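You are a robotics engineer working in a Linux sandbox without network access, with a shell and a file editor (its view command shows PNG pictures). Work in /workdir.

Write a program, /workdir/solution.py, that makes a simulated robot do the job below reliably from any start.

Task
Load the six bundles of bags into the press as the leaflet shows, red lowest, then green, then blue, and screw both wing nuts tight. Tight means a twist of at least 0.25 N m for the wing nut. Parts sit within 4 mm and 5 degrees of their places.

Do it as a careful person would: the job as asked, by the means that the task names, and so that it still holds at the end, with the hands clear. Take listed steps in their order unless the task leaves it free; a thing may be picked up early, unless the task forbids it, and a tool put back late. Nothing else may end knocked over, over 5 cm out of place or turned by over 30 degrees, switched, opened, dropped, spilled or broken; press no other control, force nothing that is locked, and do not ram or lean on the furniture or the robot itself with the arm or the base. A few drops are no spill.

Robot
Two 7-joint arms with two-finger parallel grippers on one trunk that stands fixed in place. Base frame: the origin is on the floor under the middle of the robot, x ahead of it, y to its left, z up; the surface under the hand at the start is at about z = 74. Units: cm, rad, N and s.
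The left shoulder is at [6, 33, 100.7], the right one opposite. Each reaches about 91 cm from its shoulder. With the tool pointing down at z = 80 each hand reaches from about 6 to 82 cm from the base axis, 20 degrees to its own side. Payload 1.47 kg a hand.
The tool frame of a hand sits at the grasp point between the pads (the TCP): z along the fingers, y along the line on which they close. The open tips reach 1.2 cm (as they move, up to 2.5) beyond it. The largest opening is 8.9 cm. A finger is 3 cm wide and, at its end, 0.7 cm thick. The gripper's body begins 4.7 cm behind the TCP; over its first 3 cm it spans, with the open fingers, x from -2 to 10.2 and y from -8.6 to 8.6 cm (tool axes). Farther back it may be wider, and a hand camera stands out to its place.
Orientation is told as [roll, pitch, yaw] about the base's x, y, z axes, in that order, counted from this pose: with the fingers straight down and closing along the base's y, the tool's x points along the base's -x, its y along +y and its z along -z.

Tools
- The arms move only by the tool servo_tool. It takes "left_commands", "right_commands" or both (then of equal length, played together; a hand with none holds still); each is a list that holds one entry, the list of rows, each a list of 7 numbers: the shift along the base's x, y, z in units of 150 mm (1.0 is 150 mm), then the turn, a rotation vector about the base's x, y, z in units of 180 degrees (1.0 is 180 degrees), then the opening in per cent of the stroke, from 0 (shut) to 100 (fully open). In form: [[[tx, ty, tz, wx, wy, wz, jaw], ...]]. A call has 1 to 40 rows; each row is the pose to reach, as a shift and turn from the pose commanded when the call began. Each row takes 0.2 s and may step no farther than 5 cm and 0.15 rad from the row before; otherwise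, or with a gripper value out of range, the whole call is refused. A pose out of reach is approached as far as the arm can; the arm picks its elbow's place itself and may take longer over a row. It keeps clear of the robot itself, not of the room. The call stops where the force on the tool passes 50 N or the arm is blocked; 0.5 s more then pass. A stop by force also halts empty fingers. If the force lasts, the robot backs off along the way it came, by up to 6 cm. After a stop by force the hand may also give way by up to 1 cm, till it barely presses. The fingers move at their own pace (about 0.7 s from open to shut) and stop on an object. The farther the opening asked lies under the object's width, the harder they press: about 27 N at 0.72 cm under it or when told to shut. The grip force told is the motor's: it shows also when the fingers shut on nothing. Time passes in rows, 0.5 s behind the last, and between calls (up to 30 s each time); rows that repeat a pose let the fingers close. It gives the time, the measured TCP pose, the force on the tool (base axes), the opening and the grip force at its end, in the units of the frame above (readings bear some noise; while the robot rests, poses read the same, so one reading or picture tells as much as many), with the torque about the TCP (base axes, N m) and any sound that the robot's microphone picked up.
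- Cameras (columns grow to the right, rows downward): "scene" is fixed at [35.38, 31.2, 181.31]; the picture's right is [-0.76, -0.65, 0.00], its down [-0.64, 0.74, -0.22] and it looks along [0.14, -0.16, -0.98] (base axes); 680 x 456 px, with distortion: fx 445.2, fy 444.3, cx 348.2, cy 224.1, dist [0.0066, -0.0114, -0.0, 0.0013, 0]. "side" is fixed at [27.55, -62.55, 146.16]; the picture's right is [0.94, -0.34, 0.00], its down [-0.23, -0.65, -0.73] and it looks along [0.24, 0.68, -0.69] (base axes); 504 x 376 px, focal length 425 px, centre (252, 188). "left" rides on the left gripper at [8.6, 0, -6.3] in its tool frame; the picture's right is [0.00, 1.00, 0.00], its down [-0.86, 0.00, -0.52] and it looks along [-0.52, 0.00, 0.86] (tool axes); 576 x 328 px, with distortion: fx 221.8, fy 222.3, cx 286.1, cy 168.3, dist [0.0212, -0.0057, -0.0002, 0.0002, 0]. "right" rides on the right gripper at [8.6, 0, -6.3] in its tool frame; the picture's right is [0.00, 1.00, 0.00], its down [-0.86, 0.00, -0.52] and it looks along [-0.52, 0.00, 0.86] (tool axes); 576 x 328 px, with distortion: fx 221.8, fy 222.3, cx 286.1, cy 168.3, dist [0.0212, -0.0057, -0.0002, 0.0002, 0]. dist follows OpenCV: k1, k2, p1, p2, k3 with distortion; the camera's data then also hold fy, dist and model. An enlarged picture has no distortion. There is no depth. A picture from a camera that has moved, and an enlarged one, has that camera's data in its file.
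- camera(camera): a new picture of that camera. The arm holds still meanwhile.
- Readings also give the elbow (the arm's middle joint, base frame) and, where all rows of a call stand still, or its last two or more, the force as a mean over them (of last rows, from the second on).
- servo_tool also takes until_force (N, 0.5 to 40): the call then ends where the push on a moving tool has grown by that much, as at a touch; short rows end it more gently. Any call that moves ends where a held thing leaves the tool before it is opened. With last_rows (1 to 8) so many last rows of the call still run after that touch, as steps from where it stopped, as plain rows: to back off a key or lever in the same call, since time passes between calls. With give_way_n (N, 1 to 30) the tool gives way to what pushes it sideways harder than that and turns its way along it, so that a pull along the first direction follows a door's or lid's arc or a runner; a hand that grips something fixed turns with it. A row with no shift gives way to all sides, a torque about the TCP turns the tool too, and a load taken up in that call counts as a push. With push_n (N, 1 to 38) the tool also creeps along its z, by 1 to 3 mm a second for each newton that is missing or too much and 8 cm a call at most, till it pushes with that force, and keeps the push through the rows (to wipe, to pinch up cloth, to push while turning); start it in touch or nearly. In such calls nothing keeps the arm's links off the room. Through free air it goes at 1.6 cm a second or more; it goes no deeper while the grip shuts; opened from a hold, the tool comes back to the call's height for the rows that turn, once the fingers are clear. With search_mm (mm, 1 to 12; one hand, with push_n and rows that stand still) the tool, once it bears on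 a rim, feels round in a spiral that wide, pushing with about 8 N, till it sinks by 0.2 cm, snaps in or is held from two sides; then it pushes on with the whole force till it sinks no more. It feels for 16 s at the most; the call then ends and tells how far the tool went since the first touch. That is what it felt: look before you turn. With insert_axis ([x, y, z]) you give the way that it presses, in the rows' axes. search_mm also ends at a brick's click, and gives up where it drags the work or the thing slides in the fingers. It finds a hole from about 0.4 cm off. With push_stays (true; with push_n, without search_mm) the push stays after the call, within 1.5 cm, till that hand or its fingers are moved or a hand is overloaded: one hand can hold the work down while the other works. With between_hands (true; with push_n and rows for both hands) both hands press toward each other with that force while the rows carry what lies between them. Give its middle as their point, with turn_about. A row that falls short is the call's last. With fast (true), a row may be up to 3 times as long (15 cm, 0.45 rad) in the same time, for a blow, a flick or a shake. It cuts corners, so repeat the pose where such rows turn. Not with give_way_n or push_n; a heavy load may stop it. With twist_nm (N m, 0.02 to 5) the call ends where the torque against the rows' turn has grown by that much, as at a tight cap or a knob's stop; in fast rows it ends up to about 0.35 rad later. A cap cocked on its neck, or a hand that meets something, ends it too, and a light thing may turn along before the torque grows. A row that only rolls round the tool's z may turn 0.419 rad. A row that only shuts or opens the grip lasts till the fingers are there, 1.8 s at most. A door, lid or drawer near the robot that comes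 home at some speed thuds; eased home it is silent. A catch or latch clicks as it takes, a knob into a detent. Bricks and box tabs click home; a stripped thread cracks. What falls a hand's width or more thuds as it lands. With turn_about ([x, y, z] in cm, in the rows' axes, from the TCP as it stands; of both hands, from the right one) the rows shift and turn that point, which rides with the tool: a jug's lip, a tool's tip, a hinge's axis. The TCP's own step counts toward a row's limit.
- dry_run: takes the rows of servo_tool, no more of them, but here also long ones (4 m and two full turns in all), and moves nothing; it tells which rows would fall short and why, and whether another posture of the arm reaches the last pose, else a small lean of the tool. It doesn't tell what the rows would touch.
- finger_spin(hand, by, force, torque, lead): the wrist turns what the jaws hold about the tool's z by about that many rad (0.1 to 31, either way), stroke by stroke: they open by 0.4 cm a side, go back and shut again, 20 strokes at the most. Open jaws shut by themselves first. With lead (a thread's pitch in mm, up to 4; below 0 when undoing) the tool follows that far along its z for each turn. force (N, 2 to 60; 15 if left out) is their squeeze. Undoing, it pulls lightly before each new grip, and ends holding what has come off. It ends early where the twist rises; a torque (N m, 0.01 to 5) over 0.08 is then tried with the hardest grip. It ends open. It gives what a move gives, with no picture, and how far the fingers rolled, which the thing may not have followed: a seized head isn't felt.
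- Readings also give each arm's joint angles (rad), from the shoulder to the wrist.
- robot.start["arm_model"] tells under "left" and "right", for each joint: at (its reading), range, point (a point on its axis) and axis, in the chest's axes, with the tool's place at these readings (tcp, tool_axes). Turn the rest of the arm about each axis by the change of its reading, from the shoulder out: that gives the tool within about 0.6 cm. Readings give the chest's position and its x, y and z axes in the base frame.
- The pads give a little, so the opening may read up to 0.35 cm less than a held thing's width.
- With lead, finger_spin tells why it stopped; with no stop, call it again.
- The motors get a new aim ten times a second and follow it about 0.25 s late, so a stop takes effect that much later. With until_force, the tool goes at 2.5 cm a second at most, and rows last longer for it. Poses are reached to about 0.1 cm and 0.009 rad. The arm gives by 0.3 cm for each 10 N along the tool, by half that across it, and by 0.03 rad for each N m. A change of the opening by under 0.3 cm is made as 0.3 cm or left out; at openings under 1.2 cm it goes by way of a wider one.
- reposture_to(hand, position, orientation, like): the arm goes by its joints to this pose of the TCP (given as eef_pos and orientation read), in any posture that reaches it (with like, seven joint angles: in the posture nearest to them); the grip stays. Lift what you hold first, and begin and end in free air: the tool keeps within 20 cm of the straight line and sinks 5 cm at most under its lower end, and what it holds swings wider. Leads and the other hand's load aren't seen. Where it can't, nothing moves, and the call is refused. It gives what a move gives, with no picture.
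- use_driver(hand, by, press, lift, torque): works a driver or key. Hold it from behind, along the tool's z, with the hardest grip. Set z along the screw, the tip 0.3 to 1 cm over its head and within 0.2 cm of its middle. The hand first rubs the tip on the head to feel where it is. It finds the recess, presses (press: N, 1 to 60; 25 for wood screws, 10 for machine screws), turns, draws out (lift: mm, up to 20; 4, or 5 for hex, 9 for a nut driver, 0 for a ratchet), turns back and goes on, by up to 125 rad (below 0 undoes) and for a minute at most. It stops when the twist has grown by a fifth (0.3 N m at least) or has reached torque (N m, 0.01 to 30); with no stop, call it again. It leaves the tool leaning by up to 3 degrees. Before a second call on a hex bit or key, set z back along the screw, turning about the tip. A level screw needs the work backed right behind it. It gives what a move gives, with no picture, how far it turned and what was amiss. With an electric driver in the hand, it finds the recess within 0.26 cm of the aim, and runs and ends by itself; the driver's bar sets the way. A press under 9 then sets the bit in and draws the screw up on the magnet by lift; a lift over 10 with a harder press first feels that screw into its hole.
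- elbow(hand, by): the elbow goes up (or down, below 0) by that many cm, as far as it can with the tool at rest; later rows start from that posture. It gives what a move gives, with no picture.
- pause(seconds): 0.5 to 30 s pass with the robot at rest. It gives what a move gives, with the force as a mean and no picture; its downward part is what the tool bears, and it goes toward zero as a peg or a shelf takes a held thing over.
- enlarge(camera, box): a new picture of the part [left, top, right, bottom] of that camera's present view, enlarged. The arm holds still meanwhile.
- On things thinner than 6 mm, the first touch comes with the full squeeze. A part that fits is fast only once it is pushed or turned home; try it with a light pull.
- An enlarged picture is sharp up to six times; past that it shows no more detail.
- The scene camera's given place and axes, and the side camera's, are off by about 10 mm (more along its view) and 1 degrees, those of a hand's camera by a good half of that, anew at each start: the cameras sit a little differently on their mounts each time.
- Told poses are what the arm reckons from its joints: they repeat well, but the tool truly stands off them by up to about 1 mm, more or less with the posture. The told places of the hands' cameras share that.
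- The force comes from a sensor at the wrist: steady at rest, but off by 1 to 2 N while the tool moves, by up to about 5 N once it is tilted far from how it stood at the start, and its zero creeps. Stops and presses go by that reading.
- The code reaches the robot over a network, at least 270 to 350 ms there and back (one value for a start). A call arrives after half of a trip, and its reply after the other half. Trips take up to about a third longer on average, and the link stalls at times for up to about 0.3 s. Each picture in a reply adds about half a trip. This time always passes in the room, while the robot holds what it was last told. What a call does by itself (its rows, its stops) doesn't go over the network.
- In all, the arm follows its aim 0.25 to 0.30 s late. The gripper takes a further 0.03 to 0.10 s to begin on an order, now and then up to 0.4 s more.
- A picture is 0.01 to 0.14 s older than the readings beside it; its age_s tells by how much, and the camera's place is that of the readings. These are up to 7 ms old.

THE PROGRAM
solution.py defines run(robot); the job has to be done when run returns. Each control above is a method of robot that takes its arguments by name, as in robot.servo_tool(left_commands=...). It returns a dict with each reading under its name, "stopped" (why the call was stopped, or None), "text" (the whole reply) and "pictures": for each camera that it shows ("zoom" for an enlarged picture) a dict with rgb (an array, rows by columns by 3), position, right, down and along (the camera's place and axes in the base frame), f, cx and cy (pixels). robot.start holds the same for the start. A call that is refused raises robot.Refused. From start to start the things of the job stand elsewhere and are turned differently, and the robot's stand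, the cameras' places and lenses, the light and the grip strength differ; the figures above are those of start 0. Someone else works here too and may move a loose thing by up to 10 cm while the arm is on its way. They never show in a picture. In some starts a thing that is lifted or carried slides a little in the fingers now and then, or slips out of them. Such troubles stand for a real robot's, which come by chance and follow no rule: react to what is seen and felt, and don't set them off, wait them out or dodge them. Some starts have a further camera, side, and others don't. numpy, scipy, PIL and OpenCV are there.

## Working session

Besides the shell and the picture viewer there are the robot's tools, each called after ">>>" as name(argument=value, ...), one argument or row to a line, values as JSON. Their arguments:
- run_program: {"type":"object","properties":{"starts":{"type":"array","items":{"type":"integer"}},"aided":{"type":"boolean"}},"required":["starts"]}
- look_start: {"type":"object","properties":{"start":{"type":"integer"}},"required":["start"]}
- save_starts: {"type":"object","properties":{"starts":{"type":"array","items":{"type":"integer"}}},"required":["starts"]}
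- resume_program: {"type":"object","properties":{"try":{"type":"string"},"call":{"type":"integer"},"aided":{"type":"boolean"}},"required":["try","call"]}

Start 0 reads:
time_s: 0.0
left_eef_pos: [39.62, 23.92, 108.18]
left_orientation: [0.0, 0.0, 0.0]
left_ft_force: [0.0, 0.0, 0.0]
left_ft_torque: [0.0, 0.0, 0.0]
left_finger_gap: 8.88
left_grip_force: 0.0
left_joint angles: [0.576, -0.456, -0.241, 2.135, -0.106, 1.452, -2.77]
left_elbow: [-0.3, 38.59, 129.32]
right_eef_pos: [37.93, -9.75, 108.27]
right_orientation: [0.0, 0.0, 0.0]
right_ft_force: [0.0, 0.0, 0.0]
right_ft_torque: [0.0, 0.0, 0.0]
right_finger_gap: 8.88
right_grip_force: 0.0
right_joint angles: [0.836, -0.286, -0.175, 1.998, -0.051, 1.426, -2.466]
right_elbow: [4.4, -36.11, 130.31]
chest position: [-0.0, -0.02, 100.72]
chest axes: [[1.0, -0.0002, 0.0], [0.0002, 1.0, 0.0], [0.0, 0.0, 1.0]]
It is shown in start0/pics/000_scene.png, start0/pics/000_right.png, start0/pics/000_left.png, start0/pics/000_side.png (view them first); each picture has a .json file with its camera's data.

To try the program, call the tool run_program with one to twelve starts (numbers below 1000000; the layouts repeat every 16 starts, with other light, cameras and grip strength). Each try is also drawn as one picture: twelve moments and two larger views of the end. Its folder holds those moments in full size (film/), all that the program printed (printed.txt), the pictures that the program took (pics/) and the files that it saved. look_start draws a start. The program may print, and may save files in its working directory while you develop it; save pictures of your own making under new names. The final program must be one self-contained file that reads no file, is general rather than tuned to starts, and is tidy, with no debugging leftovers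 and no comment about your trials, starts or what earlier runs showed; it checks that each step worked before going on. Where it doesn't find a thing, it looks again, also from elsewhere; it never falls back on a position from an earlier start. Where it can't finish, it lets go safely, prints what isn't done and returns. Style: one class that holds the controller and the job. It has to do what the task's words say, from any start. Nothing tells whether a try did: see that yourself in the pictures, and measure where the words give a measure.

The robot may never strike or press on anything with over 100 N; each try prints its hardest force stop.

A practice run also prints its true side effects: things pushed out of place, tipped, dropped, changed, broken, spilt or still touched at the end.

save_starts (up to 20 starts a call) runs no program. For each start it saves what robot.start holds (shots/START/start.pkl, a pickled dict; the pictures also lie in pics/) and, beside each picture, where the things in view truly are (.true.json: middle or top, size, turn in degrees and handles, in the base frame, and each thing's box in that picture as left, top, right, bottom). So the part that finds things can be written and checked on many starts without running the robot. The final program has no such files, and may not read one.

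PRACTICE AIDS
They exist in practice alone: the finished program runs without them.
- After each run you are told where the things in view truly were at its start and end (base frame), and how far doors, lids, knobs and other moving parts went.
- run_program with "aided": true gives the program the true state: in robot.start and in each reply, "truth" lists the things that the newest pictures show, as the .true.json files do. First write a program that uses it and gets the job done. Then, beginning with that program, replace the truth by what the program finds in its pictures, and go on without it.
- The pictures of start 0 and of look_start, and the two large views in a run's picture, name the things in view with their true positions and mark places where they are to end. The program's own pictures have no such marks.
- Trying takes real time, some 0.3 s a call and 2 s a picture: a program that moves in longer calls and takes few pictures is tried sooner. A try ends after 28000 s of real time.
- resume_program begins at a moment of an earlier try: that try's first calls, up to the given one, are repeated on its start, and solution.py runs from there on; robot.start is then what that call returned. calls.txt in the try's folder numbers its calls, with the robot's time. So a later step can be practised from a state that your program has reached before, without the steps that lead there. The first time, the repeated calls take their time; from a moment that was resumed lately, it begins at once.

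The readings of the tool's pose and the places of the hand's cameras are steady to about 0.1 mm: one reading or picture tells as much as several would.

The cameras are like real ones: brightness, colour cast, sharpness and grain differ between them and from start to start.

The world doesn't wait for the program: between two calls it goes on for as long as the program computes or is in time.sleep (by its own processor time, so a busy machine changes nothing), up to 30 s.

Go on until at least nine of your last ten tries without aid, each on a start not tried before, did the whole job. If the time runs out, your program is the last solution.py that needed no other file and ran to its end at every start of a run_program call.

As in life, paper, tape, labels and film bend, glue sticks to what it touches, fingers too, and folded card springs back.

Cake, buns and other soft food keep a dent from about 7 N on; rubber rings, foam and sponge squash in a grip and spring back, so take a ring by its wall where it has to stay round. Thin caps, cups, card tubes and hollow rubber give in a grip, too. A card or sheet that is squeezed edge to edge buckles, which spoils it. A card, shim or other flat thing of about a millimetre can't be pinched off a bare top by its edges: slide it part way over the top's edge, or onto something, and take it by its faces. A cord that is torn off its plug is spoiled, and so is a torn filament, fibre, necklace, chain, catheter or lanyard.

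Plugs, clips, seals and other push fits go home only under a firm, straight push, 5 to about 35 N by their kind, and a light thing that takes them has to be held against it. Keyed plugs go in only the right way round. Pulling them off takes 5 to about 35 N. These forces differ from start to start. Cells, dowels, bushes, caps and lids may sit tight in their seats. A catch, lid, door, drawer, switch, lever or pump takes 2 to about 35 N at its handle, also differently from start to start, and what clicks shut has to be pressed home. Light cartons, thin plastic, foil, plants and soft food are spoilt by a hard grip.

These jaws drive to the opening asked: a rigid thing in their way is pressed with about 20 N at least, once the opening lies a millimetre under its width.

```bash
cd /workdir; ls -laR . | head -60; cat start0/pics/*.json
```

```text
.:
total 16
drwxr-xr-x  4 agent agent 4096 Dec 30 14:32 .
drwxr-xr-x 22 root  root  4096 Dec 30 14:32 ..
drwxr-xr-x  2 agent agent 4096 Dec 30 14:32 pics
drwxr-xr-x  3 agent agent 4096 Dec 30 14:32 start0

./pics:
total 8
drwxr-xr-x 2 agent agent 4096 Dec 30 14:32 .
drwxr-xr-x 4 agent agent 4096 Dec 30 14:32 ..

./start0:
total 12
drwxr-xr-x 3 agent agent 4096 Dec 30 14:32 .
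drwxr-xr-x 4 agent agent 4096 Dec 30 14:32 ..
drwxr-xr-x 2 agent agent 4096 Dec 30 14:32 pics

./start0/pics:
total 1392
drwxr-xr-x 2 agent agent   4096 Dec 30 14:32 .
drwxr-xr-x 3 agent agent   4096 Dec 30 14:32 ..
-rw-r--r-- 1 agent agent    273 Jan  1  1970 000_left.json
-rw-r--r-- 1 agent agent 265665 Jan  1  1970 000_left.png
-rw-r--r-- 1 agent agent    271 Jan  1  1970 000_right.json
-rw-r--r-- 1 agent agent 300550 Jan  1  1970 000_right.png
-rw-r--r-- 1 agent agent    271 Jan  1  1970 000_scene.json
-rw-r--r-- 1 agent agent 490393 Jan  1  1970 000_scene.png
-rw-r--r-- 1 agent agent    196 Jan  1  1970 000_side.json
-rw-r--r-- 1 agent agent 336629 Jan  1  1970 000_side.png
{"position": [31.18, 23.98, 114.5], "right": [0.0008, 1.0, -0.0001], "down": [0.8562, -0.0006, 0.5166], "along": [0.5166, -0.0005, -0.8562], "f": 221.8, "cx": 286.1, "cy": 168.3, "fy": 222.3, "dist": [0.0212, -0.0057, -0.0002, 0.0002, 0], "model": "radial", "age_s": 0.028}{"position": [29.2, -9.82, 114.63], "right": [0.001, 1.0, -0.001], "down": [0.8565, -0.0003, 0.5162], "along": [0.5162, -0.0014, -0.8565], "f": 221.8, "cx": 286.1, "cy": 168.3, "fy": 222.3, "dist": [0.0212, -0.0057, -0.0002, 0.0002, 0], "model": "radial", "age_s": 0.037}{"position": [35.38, 31.2, 181.31], "right": [-0.7557, -0.6549, 0.0], "down": [-0.6393, 0.7377, -0.2169], "along": [0.142, -0.1639, -0.9762], "f": 445.2, "cx": 348.2, "cy": 224.1, "fy": 444.3, "dist": [0.0066, -0.0114, -0.0, 0.0013, 0], "model": "radial", "age_s": 0.034}{"position": [27.55, -62.55, 146.16], "right": [0.9419, -0.3359, 0.0], "down": [-0.2309, -0.6475, -0.7263], "along": [0.244, 0.6841, -0.6874], "f": 424.9, "cx": 252.0, "cy": 188.0, "age_s": 0.029}
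```

View /workdir/start0/pics/000_scene.png

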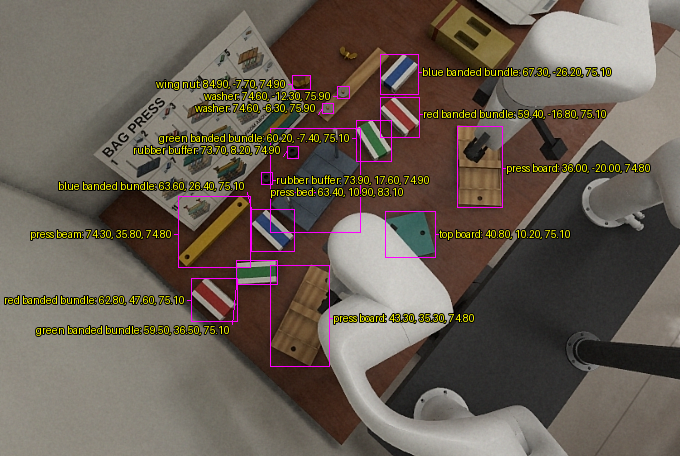

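View /workdir/start0/pics/000_right.png

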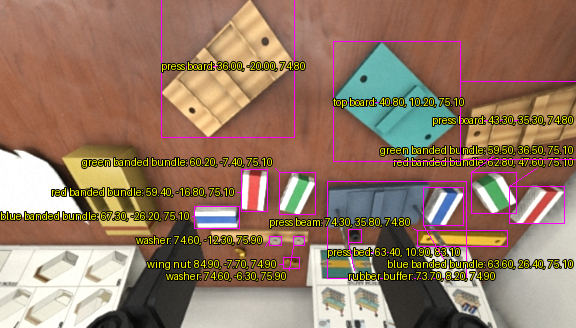

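View /workdir/start0/pics/000_left.png

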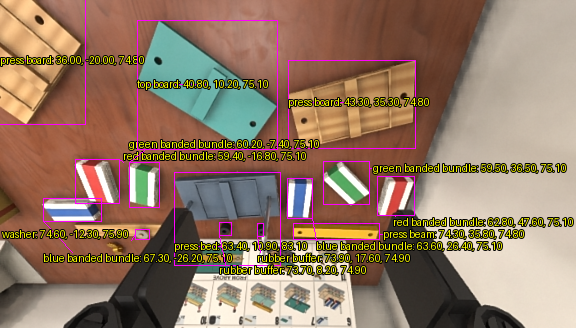

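View /workdir/start0/pics/000_side.png

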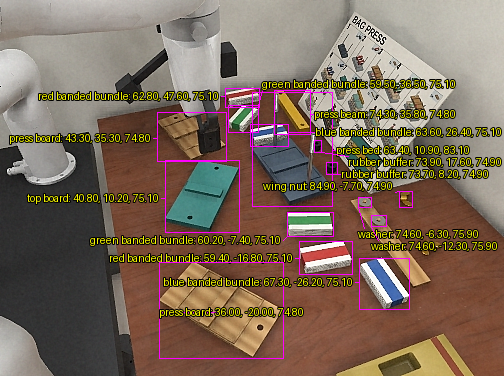

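>>> save_starts(
  starts=[0,1,2,3,4,5,6,7,8,9,10,11,12,13,14,15],
)

```text
shots/0: start.pkl, pics/000_scene.true.json, pics/000_right.true.json, pics/000_left.true.json, pics/000_side.true.json
shots/1: start.pkl, pics/000_scene.true.json, pics/000_right.true.json, pics/000_left.true.json, pics/000_side.true.json
shots/2: start.pkl, pics/000_scene.true.json, pics/000_right.true.json, pics/000_left.true.json, pics/000_side.true.json
shots/3: start.pkl, pics/000_scene.true.json, pics/000_right.true.json, pics/000_left.true.json, pics/000_side.true.json
shots/4: start.pkl, pics/000_scene.true.json, pics/000_right.true.json, pics/000_left.true.json, pics/000_side.true.json
shots/5: start.pkl, pics/000_scene.true.json, pics/000_right.true.json, pics/000_left.true.json, pics/000_side.true.json
shots/6: start.pkl, pics/000_scene.true.json, pics/000_right.true.json, pics/000_left.true.json, pics/000_side.true.json
shots/7: start.pkl, pics/000_scene.true.json, pics/000_right.true.json, pics/000_left.true.json, pics/000_side.true.json
shots/8: start.pkl, pics/000_scene.true.json, pics/000_right.true.json, pics/000_left.true.json, pics/000_side.true.json
shots/9: start.pkl, pics/000_scene.true.json, pics/000_right.true.json, pics/000_left.true.json, pics/000_side.true.json
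shots/10: start.pkl, pics/000_scene.true.json, pics/000_right.true.json, pics/000_left.true.json, pics/000_side.true.json
shots/11: start.pkl, pics/000_scene.true.json, pics/000_right.true.json, pics/000_left.true.json, pics/000_side.true.json
shots/12: start.pkl, pics/000_scene.true.json, pics/000_right.true.json, pics/000_left.true.json, pics/000_side.true.json
shots/13: start.pkl, pics/000_scene.true.json, pics/000_right.true.json, pics/000_left.true.json, pics/000_side.true.json
shots/14: start.pkl, pics/000_scene.true.json, pics/000_right.true.json, pics/000_left.true.json, pics/000_side.true.json
shots/15: start.pkl, pics/000_scene.true.json, pics/000_right.true.json, pics/000_left.true.json, pics/000_side.true.json
```

```bash
cd /workdir; cat > solution.py <<'EOF'
import numpy as np, pickle
from PIL import Image
def run(robot):
    s=robot.start
    print({k:v for k,v in s.items() if k not in('pictures',)})
    for i,(cam,box) in enumerate([('scene',[80,0,320,240]),('scene',[90,90,210,230]),('scene',[170,0,310,140]),('side',[310,0,490,200]),('left',[190,230,370,328])]):
        r=robot.enlarge(camera=cam,box=box)
        print(r['text'])
        print(r['pictures']['zoom']['rgb'].shape)
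EOF
nproc; free -g; python3 -c "import cv2,scipy,numpy;print(cv2.__version__,scipy.__version__,numpy.__version__)"; pip list 2>/dev/null
```

```text
2
               total        used        free      shared  buff/cache   available
Mem:               3           0           3           0           0           3
Swap:              0           0           0
4.12.0 1.16.1 2.3.5
```

>>> run_program(
  starts=[0],
  aided=true,
)

```text
start 0: the program ran to its end; ended at 2 s after 5 calls; force stops 0; side effects: none; picture: runs/002_start0/film.png
truly, at the start (base frame, cm): press bed middle [63.4, 10.9, 83.1], turned -85.0 degrees; red banded bundle middle [62.8, 47.6, 75.1], turned 90.0 degrees; red banded bundle middle [59.4, -16.8, 75.1], turned 83.0 degrees; press board middle [43.3, 35.3, 74.8], turned 105.0 degrees; green banded bundle middle [60.2, -7.4, 75.1], turned -109.0 degrees; green banded bundle middle [59.5, 36.5, 75.1], turned -46.0 degrees; press board middle [36.0, -20.0, 74.8], turned 129.0 degrees; blue banded bundle middle [63.6, 26.4, 75.1], turned -93.0 degrees; blue banded bundle middle [67.3, -26.2, 75.1], turned 0.0 degrees; top board middle [40.8, 10.2, 75.1], turned -126.0 degrees; press beam middle [74.3, 35.8, 74.8], turned -92.0 degrees; rubber buffer middle [73.9, 17.6, 74.9], turned 142.0 degrees; rubber buffer middle [73.7, 8.2, 74.9], turned 12.0 degrees; washer middle [74.6, -6.3, 75.9], turned -90.0 degrees; washer middle [74.6, -12.3, 75.9], turned -90.0 degrees; wing nut middle [84.9, -7.7, 74.9], turned 64.0 degrees
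truly, at the end (base frame, cm): press bed middle [63.4, 10.9, 83.1], turned -85.0 degrees; red banded bundle middle [62.8, 47.6, 75.1], turned 90.0 degrees; red banded bundle middle [59.4, -16.8, 75.1], turned 83.0 degrees; press board middle [43.3, 35.3, 74.8], turned 105.0 degrees; green banded bundle middle [60.2, -7.4, 75.1], turned -109.0 degrees; green banded bundle middle [59.5, 36.5, 75.1], turned -46.0 degrees; press board middle [36.0, -20.0, 74.8], turned 129.0 degrees; blue banded bundle middle [63.6, 26.4, 75.1], turned -93.0 degrees; blue banded bundle middle [67.3, -26.2, 75.1], turned 0.0 degrees; top board middle [40.8, 10.2, 75.1], turned -126.0 degrees; press beam middle [74.3, 35.8, 74.8], turned -92.0 degrees; rubber buffer middle [73.9, 17.6, 74.9], turned 142.0 degrees; rubber buffer middle [73.7, 8.2, 74.9], turned 12.0 degrees; washer middle [74.6, -6.3, 75.9], turned -90.0 degrees; washer middle [74.6, -12.3, 75.9], turned -90.0 degrees; wing nut middle [84.9, -7.7, 74.9], turned 64.0 degrees
me': 'rubber buffer', 'centre': [73.9, 17.6, 74.9], 'size': [2.6, 2.6, 1.8], 'yaw': 142.0, 'tilt': 0, 'foot_top_z': [74.0, 75.8]}, {'name': 'rubber buffer', 'centre': [73.7, 8.2, 74.9], 'size': [2.6, 2.6, 1.8], 'yaw': 12.0, 'tilt': 0, 'foot_top_z': [74.0, 75.8]}, {'name': 'washer', 'centre': [74.6, -6.3, 75.9], 'size': [3.0, 3.0, 0.3], 'yaw': -90.0, 'tilt': 0, 'foot_top_z': [75.8, 76.1]}, {'name': 'washer', 'centre': [74.6, -12.3, 75.9], 'size': [3.0, 3.0, 0.3], 'yaw': -90.0, 'tilt': 0, 'foot_top_z': [75.8, 76.1]}, {'name': 'wing nut', 'centre': [84.9, -7.7, 74.9], 'size': [4.9, 1.9, 2.4], 'yaw': 64.0, 'tilt': 90, 'foot_top_z': [74.0, 75.9]}], 'arm_model': {'left': {'at': [0.57544, -0.45605, -0.24086, 2.13454, -0.10594, 1.45211, -2.77071], 'range': [[-3.05433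, 3.05433], [-2.02458, 2.05949], [-3.05433, 3.05433], [-0.05236, 3.15905], [-3.05433, 3.05433], [-1.65806, 3.10669], [-3.05433, 3.05433]], 'point': [[6.0, 33.0, 0.0], [6.0, 33.0, 0.0], [-4.83, 40.02, 26.31], [-0.3, 38.58, 28.55], [32.54, 26.69, 32.16], [32.54, 26.69, 32.16], [39.62, 23.93, 22.46]], 'axis': [[0.0, 0.0, -1.0], [0.5442, 0.839, 0.0], [0.3695, -0.2397, -0.8978], [0.3488, 0.9313, -0.1051], [-0.9255, 0.3599, 0.1182], [0.3625, 0.932, -0.0001], [-0.0002, 0.0002, 1.0]], 'slides': [False, False, False, False, False, False, False], 'tcp': [39.63, 23.93, 7.48], 'tool_axes': [[-1.0, 0.0, -0.0002], [0.0, 1.0, -0.0002], [0.0002, -0.0002, -1.0]]}, 'right': {'at': [0.83654, -0.28658, -0.17471, 1.99893, -0.04992, 1.42576, -2.46563], 'range': [[-3.05433, 3.05433], [-2.02458, 2.05949], [-3.05433, 3.05433], [-0.05236, 3.15905], [-3.05433, 3.05433], [-1.65806, 3.10669], [-3.05433, 3.05433]], 'point': [[6.0, -33.0, 0.0], [6.0, -33.0, 0.0], [0.45, -39.15, 28.11], [4.45, -36.08, 29.57], [32.0, -14.47, 32.26], [32.0, -14.47, 32.26], [37.93, -9.72, 22.55]], 'axis': [[0.0, 0.0, 1.0], [-0.7423, 0.6701, 0.0], [-0.1894, -0.2098, 0.9592], [-0.6193, 0.7836, 0.0491], [0.7718, 0.6191, -0.1451], [-0.6257, 0.78, -0.0003], [-0.0003, -0.0006, -1.0]], 'slides': [False, False, False, False, False, False, False], 'tcp': [37.92, -9.73, 7.57], 'tool_axes': [[-1.0, -0.0001, 0.0003], [-0.0001, 1.0, -0.0006], [-0.0003, -0.0006, -1.0]]}}}
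1.89 times; it has an f, cx and cy of its own
(455, 680, 3)
3.25 times; it has an f, cx and cy of its own
(455, 680, 3)
3.25 times; it has an f, cx and cy of its own
(455, 680, 3)
1.88 times; it has an f, cx and cy of its own
(376, 504, 3)
3.22 times; it has an f, cx and cy of its own
(326, 576, 3)
```

```bash
cd /workdir; ls -R runs/002_start0 | head -50; cat runs/002_start0/calls.txt; cat shots/0/pics/000_scene.true.json; echo; head -c 3000 runs/002_start0/printed.txt
```

```text
runs/002_start0:
calls.txt
film
film.png
pics
printed.txt
solution.py

runs/002_start0/film:
00_0s.png
01_0s.png
02_0s.png
03_0s.png
04_0s.png
05_0s.png
06_2s.png
07_2s.png
08_2s.png
09_2s.png
10_2s.png
11_2s.png

runs/002_start0/pics:
000_left.json
000_left.png
000_right.json
000_right.png
000_scene.json
000_scene.png
000_side.json
000_side.png
001_zoom.json
001_zoom.png
002_zoom.json
002_zoom.png
003_zoom.json
003_zoom.png
004_zoom.json
004_zoom.png
005_zoom.json
005_zoom.png
1 0.2 s enlarge
2 0.7 s enlarge
3 1.1 s enlarge
4 1.6 s enlarge
5 2.1 s enlarge
{"time_s": 0.0, "things": [{"name": "press bed", "centre": [63.4, 10.9, 83.1], "size": [21.5, 11.5, 18.2], "yaw": -85.0, "tilt": 0, "foot_top_z": [74.0, 92.2], "box": [270, 128, 360, 232]}, {"name": "red banded bundle", "centre": [62.8, 47.6, 75.1], "size": [5.0, 9.5, 2.2], "yaw": 90.0, "tilt": 0, "foot_top_z": [74.0, 76.2], "box": [191, 278, 237, 321]}, {"name": "red banded bundle", "centre": [59.4, -16.8, 75.1], "size": [5.0, 9.5, 2.2], "yaw": 83.0, "tilt": 0, "foot_top_z": [74.0, 76.2], "box": [380, 97, 419, 137]}, {"name": "press board", "centre": [43.3, 35.3, 74.8], "size": [21.0, 10.6, 1.7], "yaw": 105.0, "tilt": 0, "foot_top_z": [74.0, 75.7], "box": [270, 265, 329, 366]}, {"name": "green banded bundle", "centre": [60.2, -7.4, 75.1],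 "size": [5.0, 9.5, 2.2], "yaw": -109.0, "tilt": 0, "foot_top_z": [74.0, 76.2], "box": [356, 120, 391, 161]}, {"name": "green banded bundle", "centre": [59.5, 36.5, 75.1], "size": [5.0, 9.5, 2.2], "yaw": -46.0, "tilt": 0, "foot_top_z": [74.0, 76.2], "box": [236, 260, 277, 284]}, {"name": "press board", "centre": [36.0, -20.0, 74.8], "size": [21.0, 10.6, 1.7], "yaw": 129.0, "tilt": 0, "foot_top_z": [74.0, 75.7], "box": [457, 126, 502, 207]}, {"name": "blue banded bundle", "centre": [63.6, 26.4, 75.1], "size": [5.0, 9.5, 2.2], "yaw": -93.0, "tilt": 0, "foot_top_z": [74.0, 76.2], "box": [251, 209, 294, 251]}, {"name": "blue banded bundle", "centre": [67.3, -26.2, 75.1], "size": [5.0, 9.5, 2.2], "yaw": 0.0, "tilt": 0, "foot_top_z": [74.0, 76.2], "box": [380, 54, 418, 94]}, {"name": "top board", "centre": [40.8, 10.2, 75.1], "size": [21.0, 10.6, 2.3], "yaw": -126.0, "tilt": 0, "foot_top_z": [74.0, 76.3], "box": [385, 211, 435, 257]}, {"name": "press beam", "centre": [74.3, 35.8, 74.8], "size": [21.0, 3.0, 1.6], "yaw": -92.0, "tilt": 0, "foot_top_z": [74.0, 75.6], "box": [178, 196, 250, 267]}, {"name": "rubber buffer", "centre": [73.9, 17.6, 74.9], "size": [2.6, 2.6, 1.8], "yaw": 142.0, "tilt": 0, "foot_top_z": [74.0, 75.8], "box": [261, 172, 272, 184]}, {"name": "rubber buffer", "centre": [73.7, 8.2, 74.9], "size": [2.6, 2.6, 1.8], "yaw": 12.0, "tilt": 0, "foot_top_z": [74.0, 75.8], "box": [287, 146, 298, 158]}, {"name": "washer", "centre": [74.6, -6.3, 75.9], "size": [3.0, 3.0, 0.3], "yaw": -90.0, "tilt": 0, "foot_top_z": [75.8, 76.1], "box": [322, 103, 333, 113]}, {"name": "washer", "centre": [74.6, -12.3, 75.9], "size": [3.0, 3.0, 0.3], "yaw": -90.0, "tilt": 0, "foot_top_z": [75.8, 76.1], "box": [337, 86, 349, 98]}, {"name": "wing nut", "centre": [84.9, -7.7, 74.9], "size":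 [4.9, 1.9, 2.4], "yaw": 64.0, "tilt": 90, "foot_top_z": [74.0, 75.9], "box": [292, 75, 310, 89]}]}
{'stopped': None, 'text': 'time_s: 0.0\nleft_eef_pos: [39.62, 23.92, 108.18]\nleft_orientation: [0.0, 0.0, 0.0]\nleft_ft_force: [0.0, 0.0, 0.0]\nleft_ft_torque: [0.0, 0.0, 0.0]\nleft_finger_gap: 8.88\nleft_grip_force: 0.0\nleft_joint angles: [0.576, -0.456, -0.241, 2.135, -0.106, 1.452, -2.77]\nleft_elbow: [-0.3, 38.59, 129.32]\nright_eef_pos: [37.93, -9.75, 108.27]\nright_orientation: [0.0, 0.0, 0.0]\nright_ft_force: [0.0, 0.0, 0.0]\nright_ft_torque: [0.0, 0.0, 0.0]\nright_finger_gap: 8.88\nright_grip_force: 0.0\nright_joint angles: [0.836, -0.286, -0.175, 1.998, -0.051, 1.426, -2.466]\nright_elbow: [4.4, -36.11, 130.31]\nchest position: [-0.0, -0.02, 100.72]\nchest axes: [[1.0, -0.0002, 0.0], [0.0002, 1.0, 0.0], [0.0, 0.0, 1.0]]', 'time_s': 0.0, 'left_eef_pos': [39.62, 23.92, 108.18], 'left_orientation': [0.0, 0.0, 0.0], 'left_ft_force': [0.0, 0.0, 0.0], 'left_ft_torque': [0.0, 0.0, 0.0], 'left_finger_gap': 8.88, 'left_grip_force': 0.0, 'left_joint angles': [0.576, -0.456, -0.241, 2.135, -0.106, 1.452, -2.77], 'left_elbow': [-0.3, 38.59, 129.32], 'right_eef_pos': [37.93, -9.75, 108.27], 'right_orientation': [0.0, 0.0, 0.0], 'right_ft_force': [0.0, 0.0, 0.0], 'right_ft_torque': [0.0, 0.0, 0.0], 'right_finger_gap': 8.88, 'right_grip_force': 0.0, 'right_joint angles': [0.836, -0.286, -0.175, 1.998, -0.051, 1.426, -2.466], 'right_elbow': [4.4, -36.11, 130.31], 'chest position': [-0.0, -0.02, 100.72], 'chest axes': [[1.0, -0.0002, 0.0], [0.0002, 1.0, 0.0], [0.0, 0.0, 1.0]], 'truth': [{'name': 'press bed', 'centre': [63.4, 10.9, 83.1], 'size': [21.5, 11.5, 18.2], 'yaw': -85.0, 'tilt': 0, 'foot_top_z': [74.0, 92.2]}, {'name': 'red banded bundle', 'centre': [62.8, 47.6, 75.1], 'size':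 [5.0, 9.5, 2.2], 'yaw': 90.0, 'tilt': 0, 'foot_top_z': [74.0, 76.2]}, {'name': 'red banded bundle', 'centre': [59.4, -16.8, 75.1], 'size': [5.0, 9.5, 2.2], 'yaw': 83.0, 'tilt': 0, 'foot_top_z': [74.0, 76.2]}, {'name': 'press board', 'centre': [43.3, 35.3, 74.8], 'size': [21.0, 10.6, 1.7], 'yaw': 105.0, 'tilt': 0, 'foot_top_z': [74.0, 75.7]}, {'name': 'green banded bundle', 'centre': [60.2, -7.4, 75.1], 'size': [5.0, 9.5, 2.2], 'yaw': -109.0, 'tilt': 0, 'foot_top_z': [74.0, 76.2]}, {'name': 'green banded bundle', 'centre': [59.5, 36.5, 75.1], 'size': [5.0, 9.5, 2.2], 'yaw': -46.0, 'tilt': 0, 'foot_top_z': [74.0, 76.2]}, {'name': 'press board', 'centre': [36.0, -20.0, 74.8], 'size': [21.0, 10.6, 1.7], 'yaw': 129.0, 'tilt': 0, 'foot_top_z': [74.0, 75.7]}, {'name': 'blue banded bundle', 'centre': [63.6, 26.4, 75.1], 'size': [5.0, 9.5, 2.2], 'yaw': -93.0, 'tilt': 0, 'foot_top_z': [74.0, 76.2]}, {'name': 'blue banded bundle', 'centre': [67.3, -26.2, 75.1], 'size': [5.0, 9.5, 2.2], 'yaw': 0.0, 'tilt': 0, 'foot_top_z': [74.0, 76.2]}, {'name': 'top board', 'centre': [40.8, 10.2, 75.1], 'size': [21.0, 10.6, 2.3], 'yaw': -126.0, 'tilt': 0, 'foot_top_z': [74.0, 76.3]}, {'name': 'press beam', 'centre': [74.3, 35.8, 74.8], 'size': [21.0, 3.0, 1.6], 'yaw': -92.0, 'tilt': 0, 'foot_top_z'
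```

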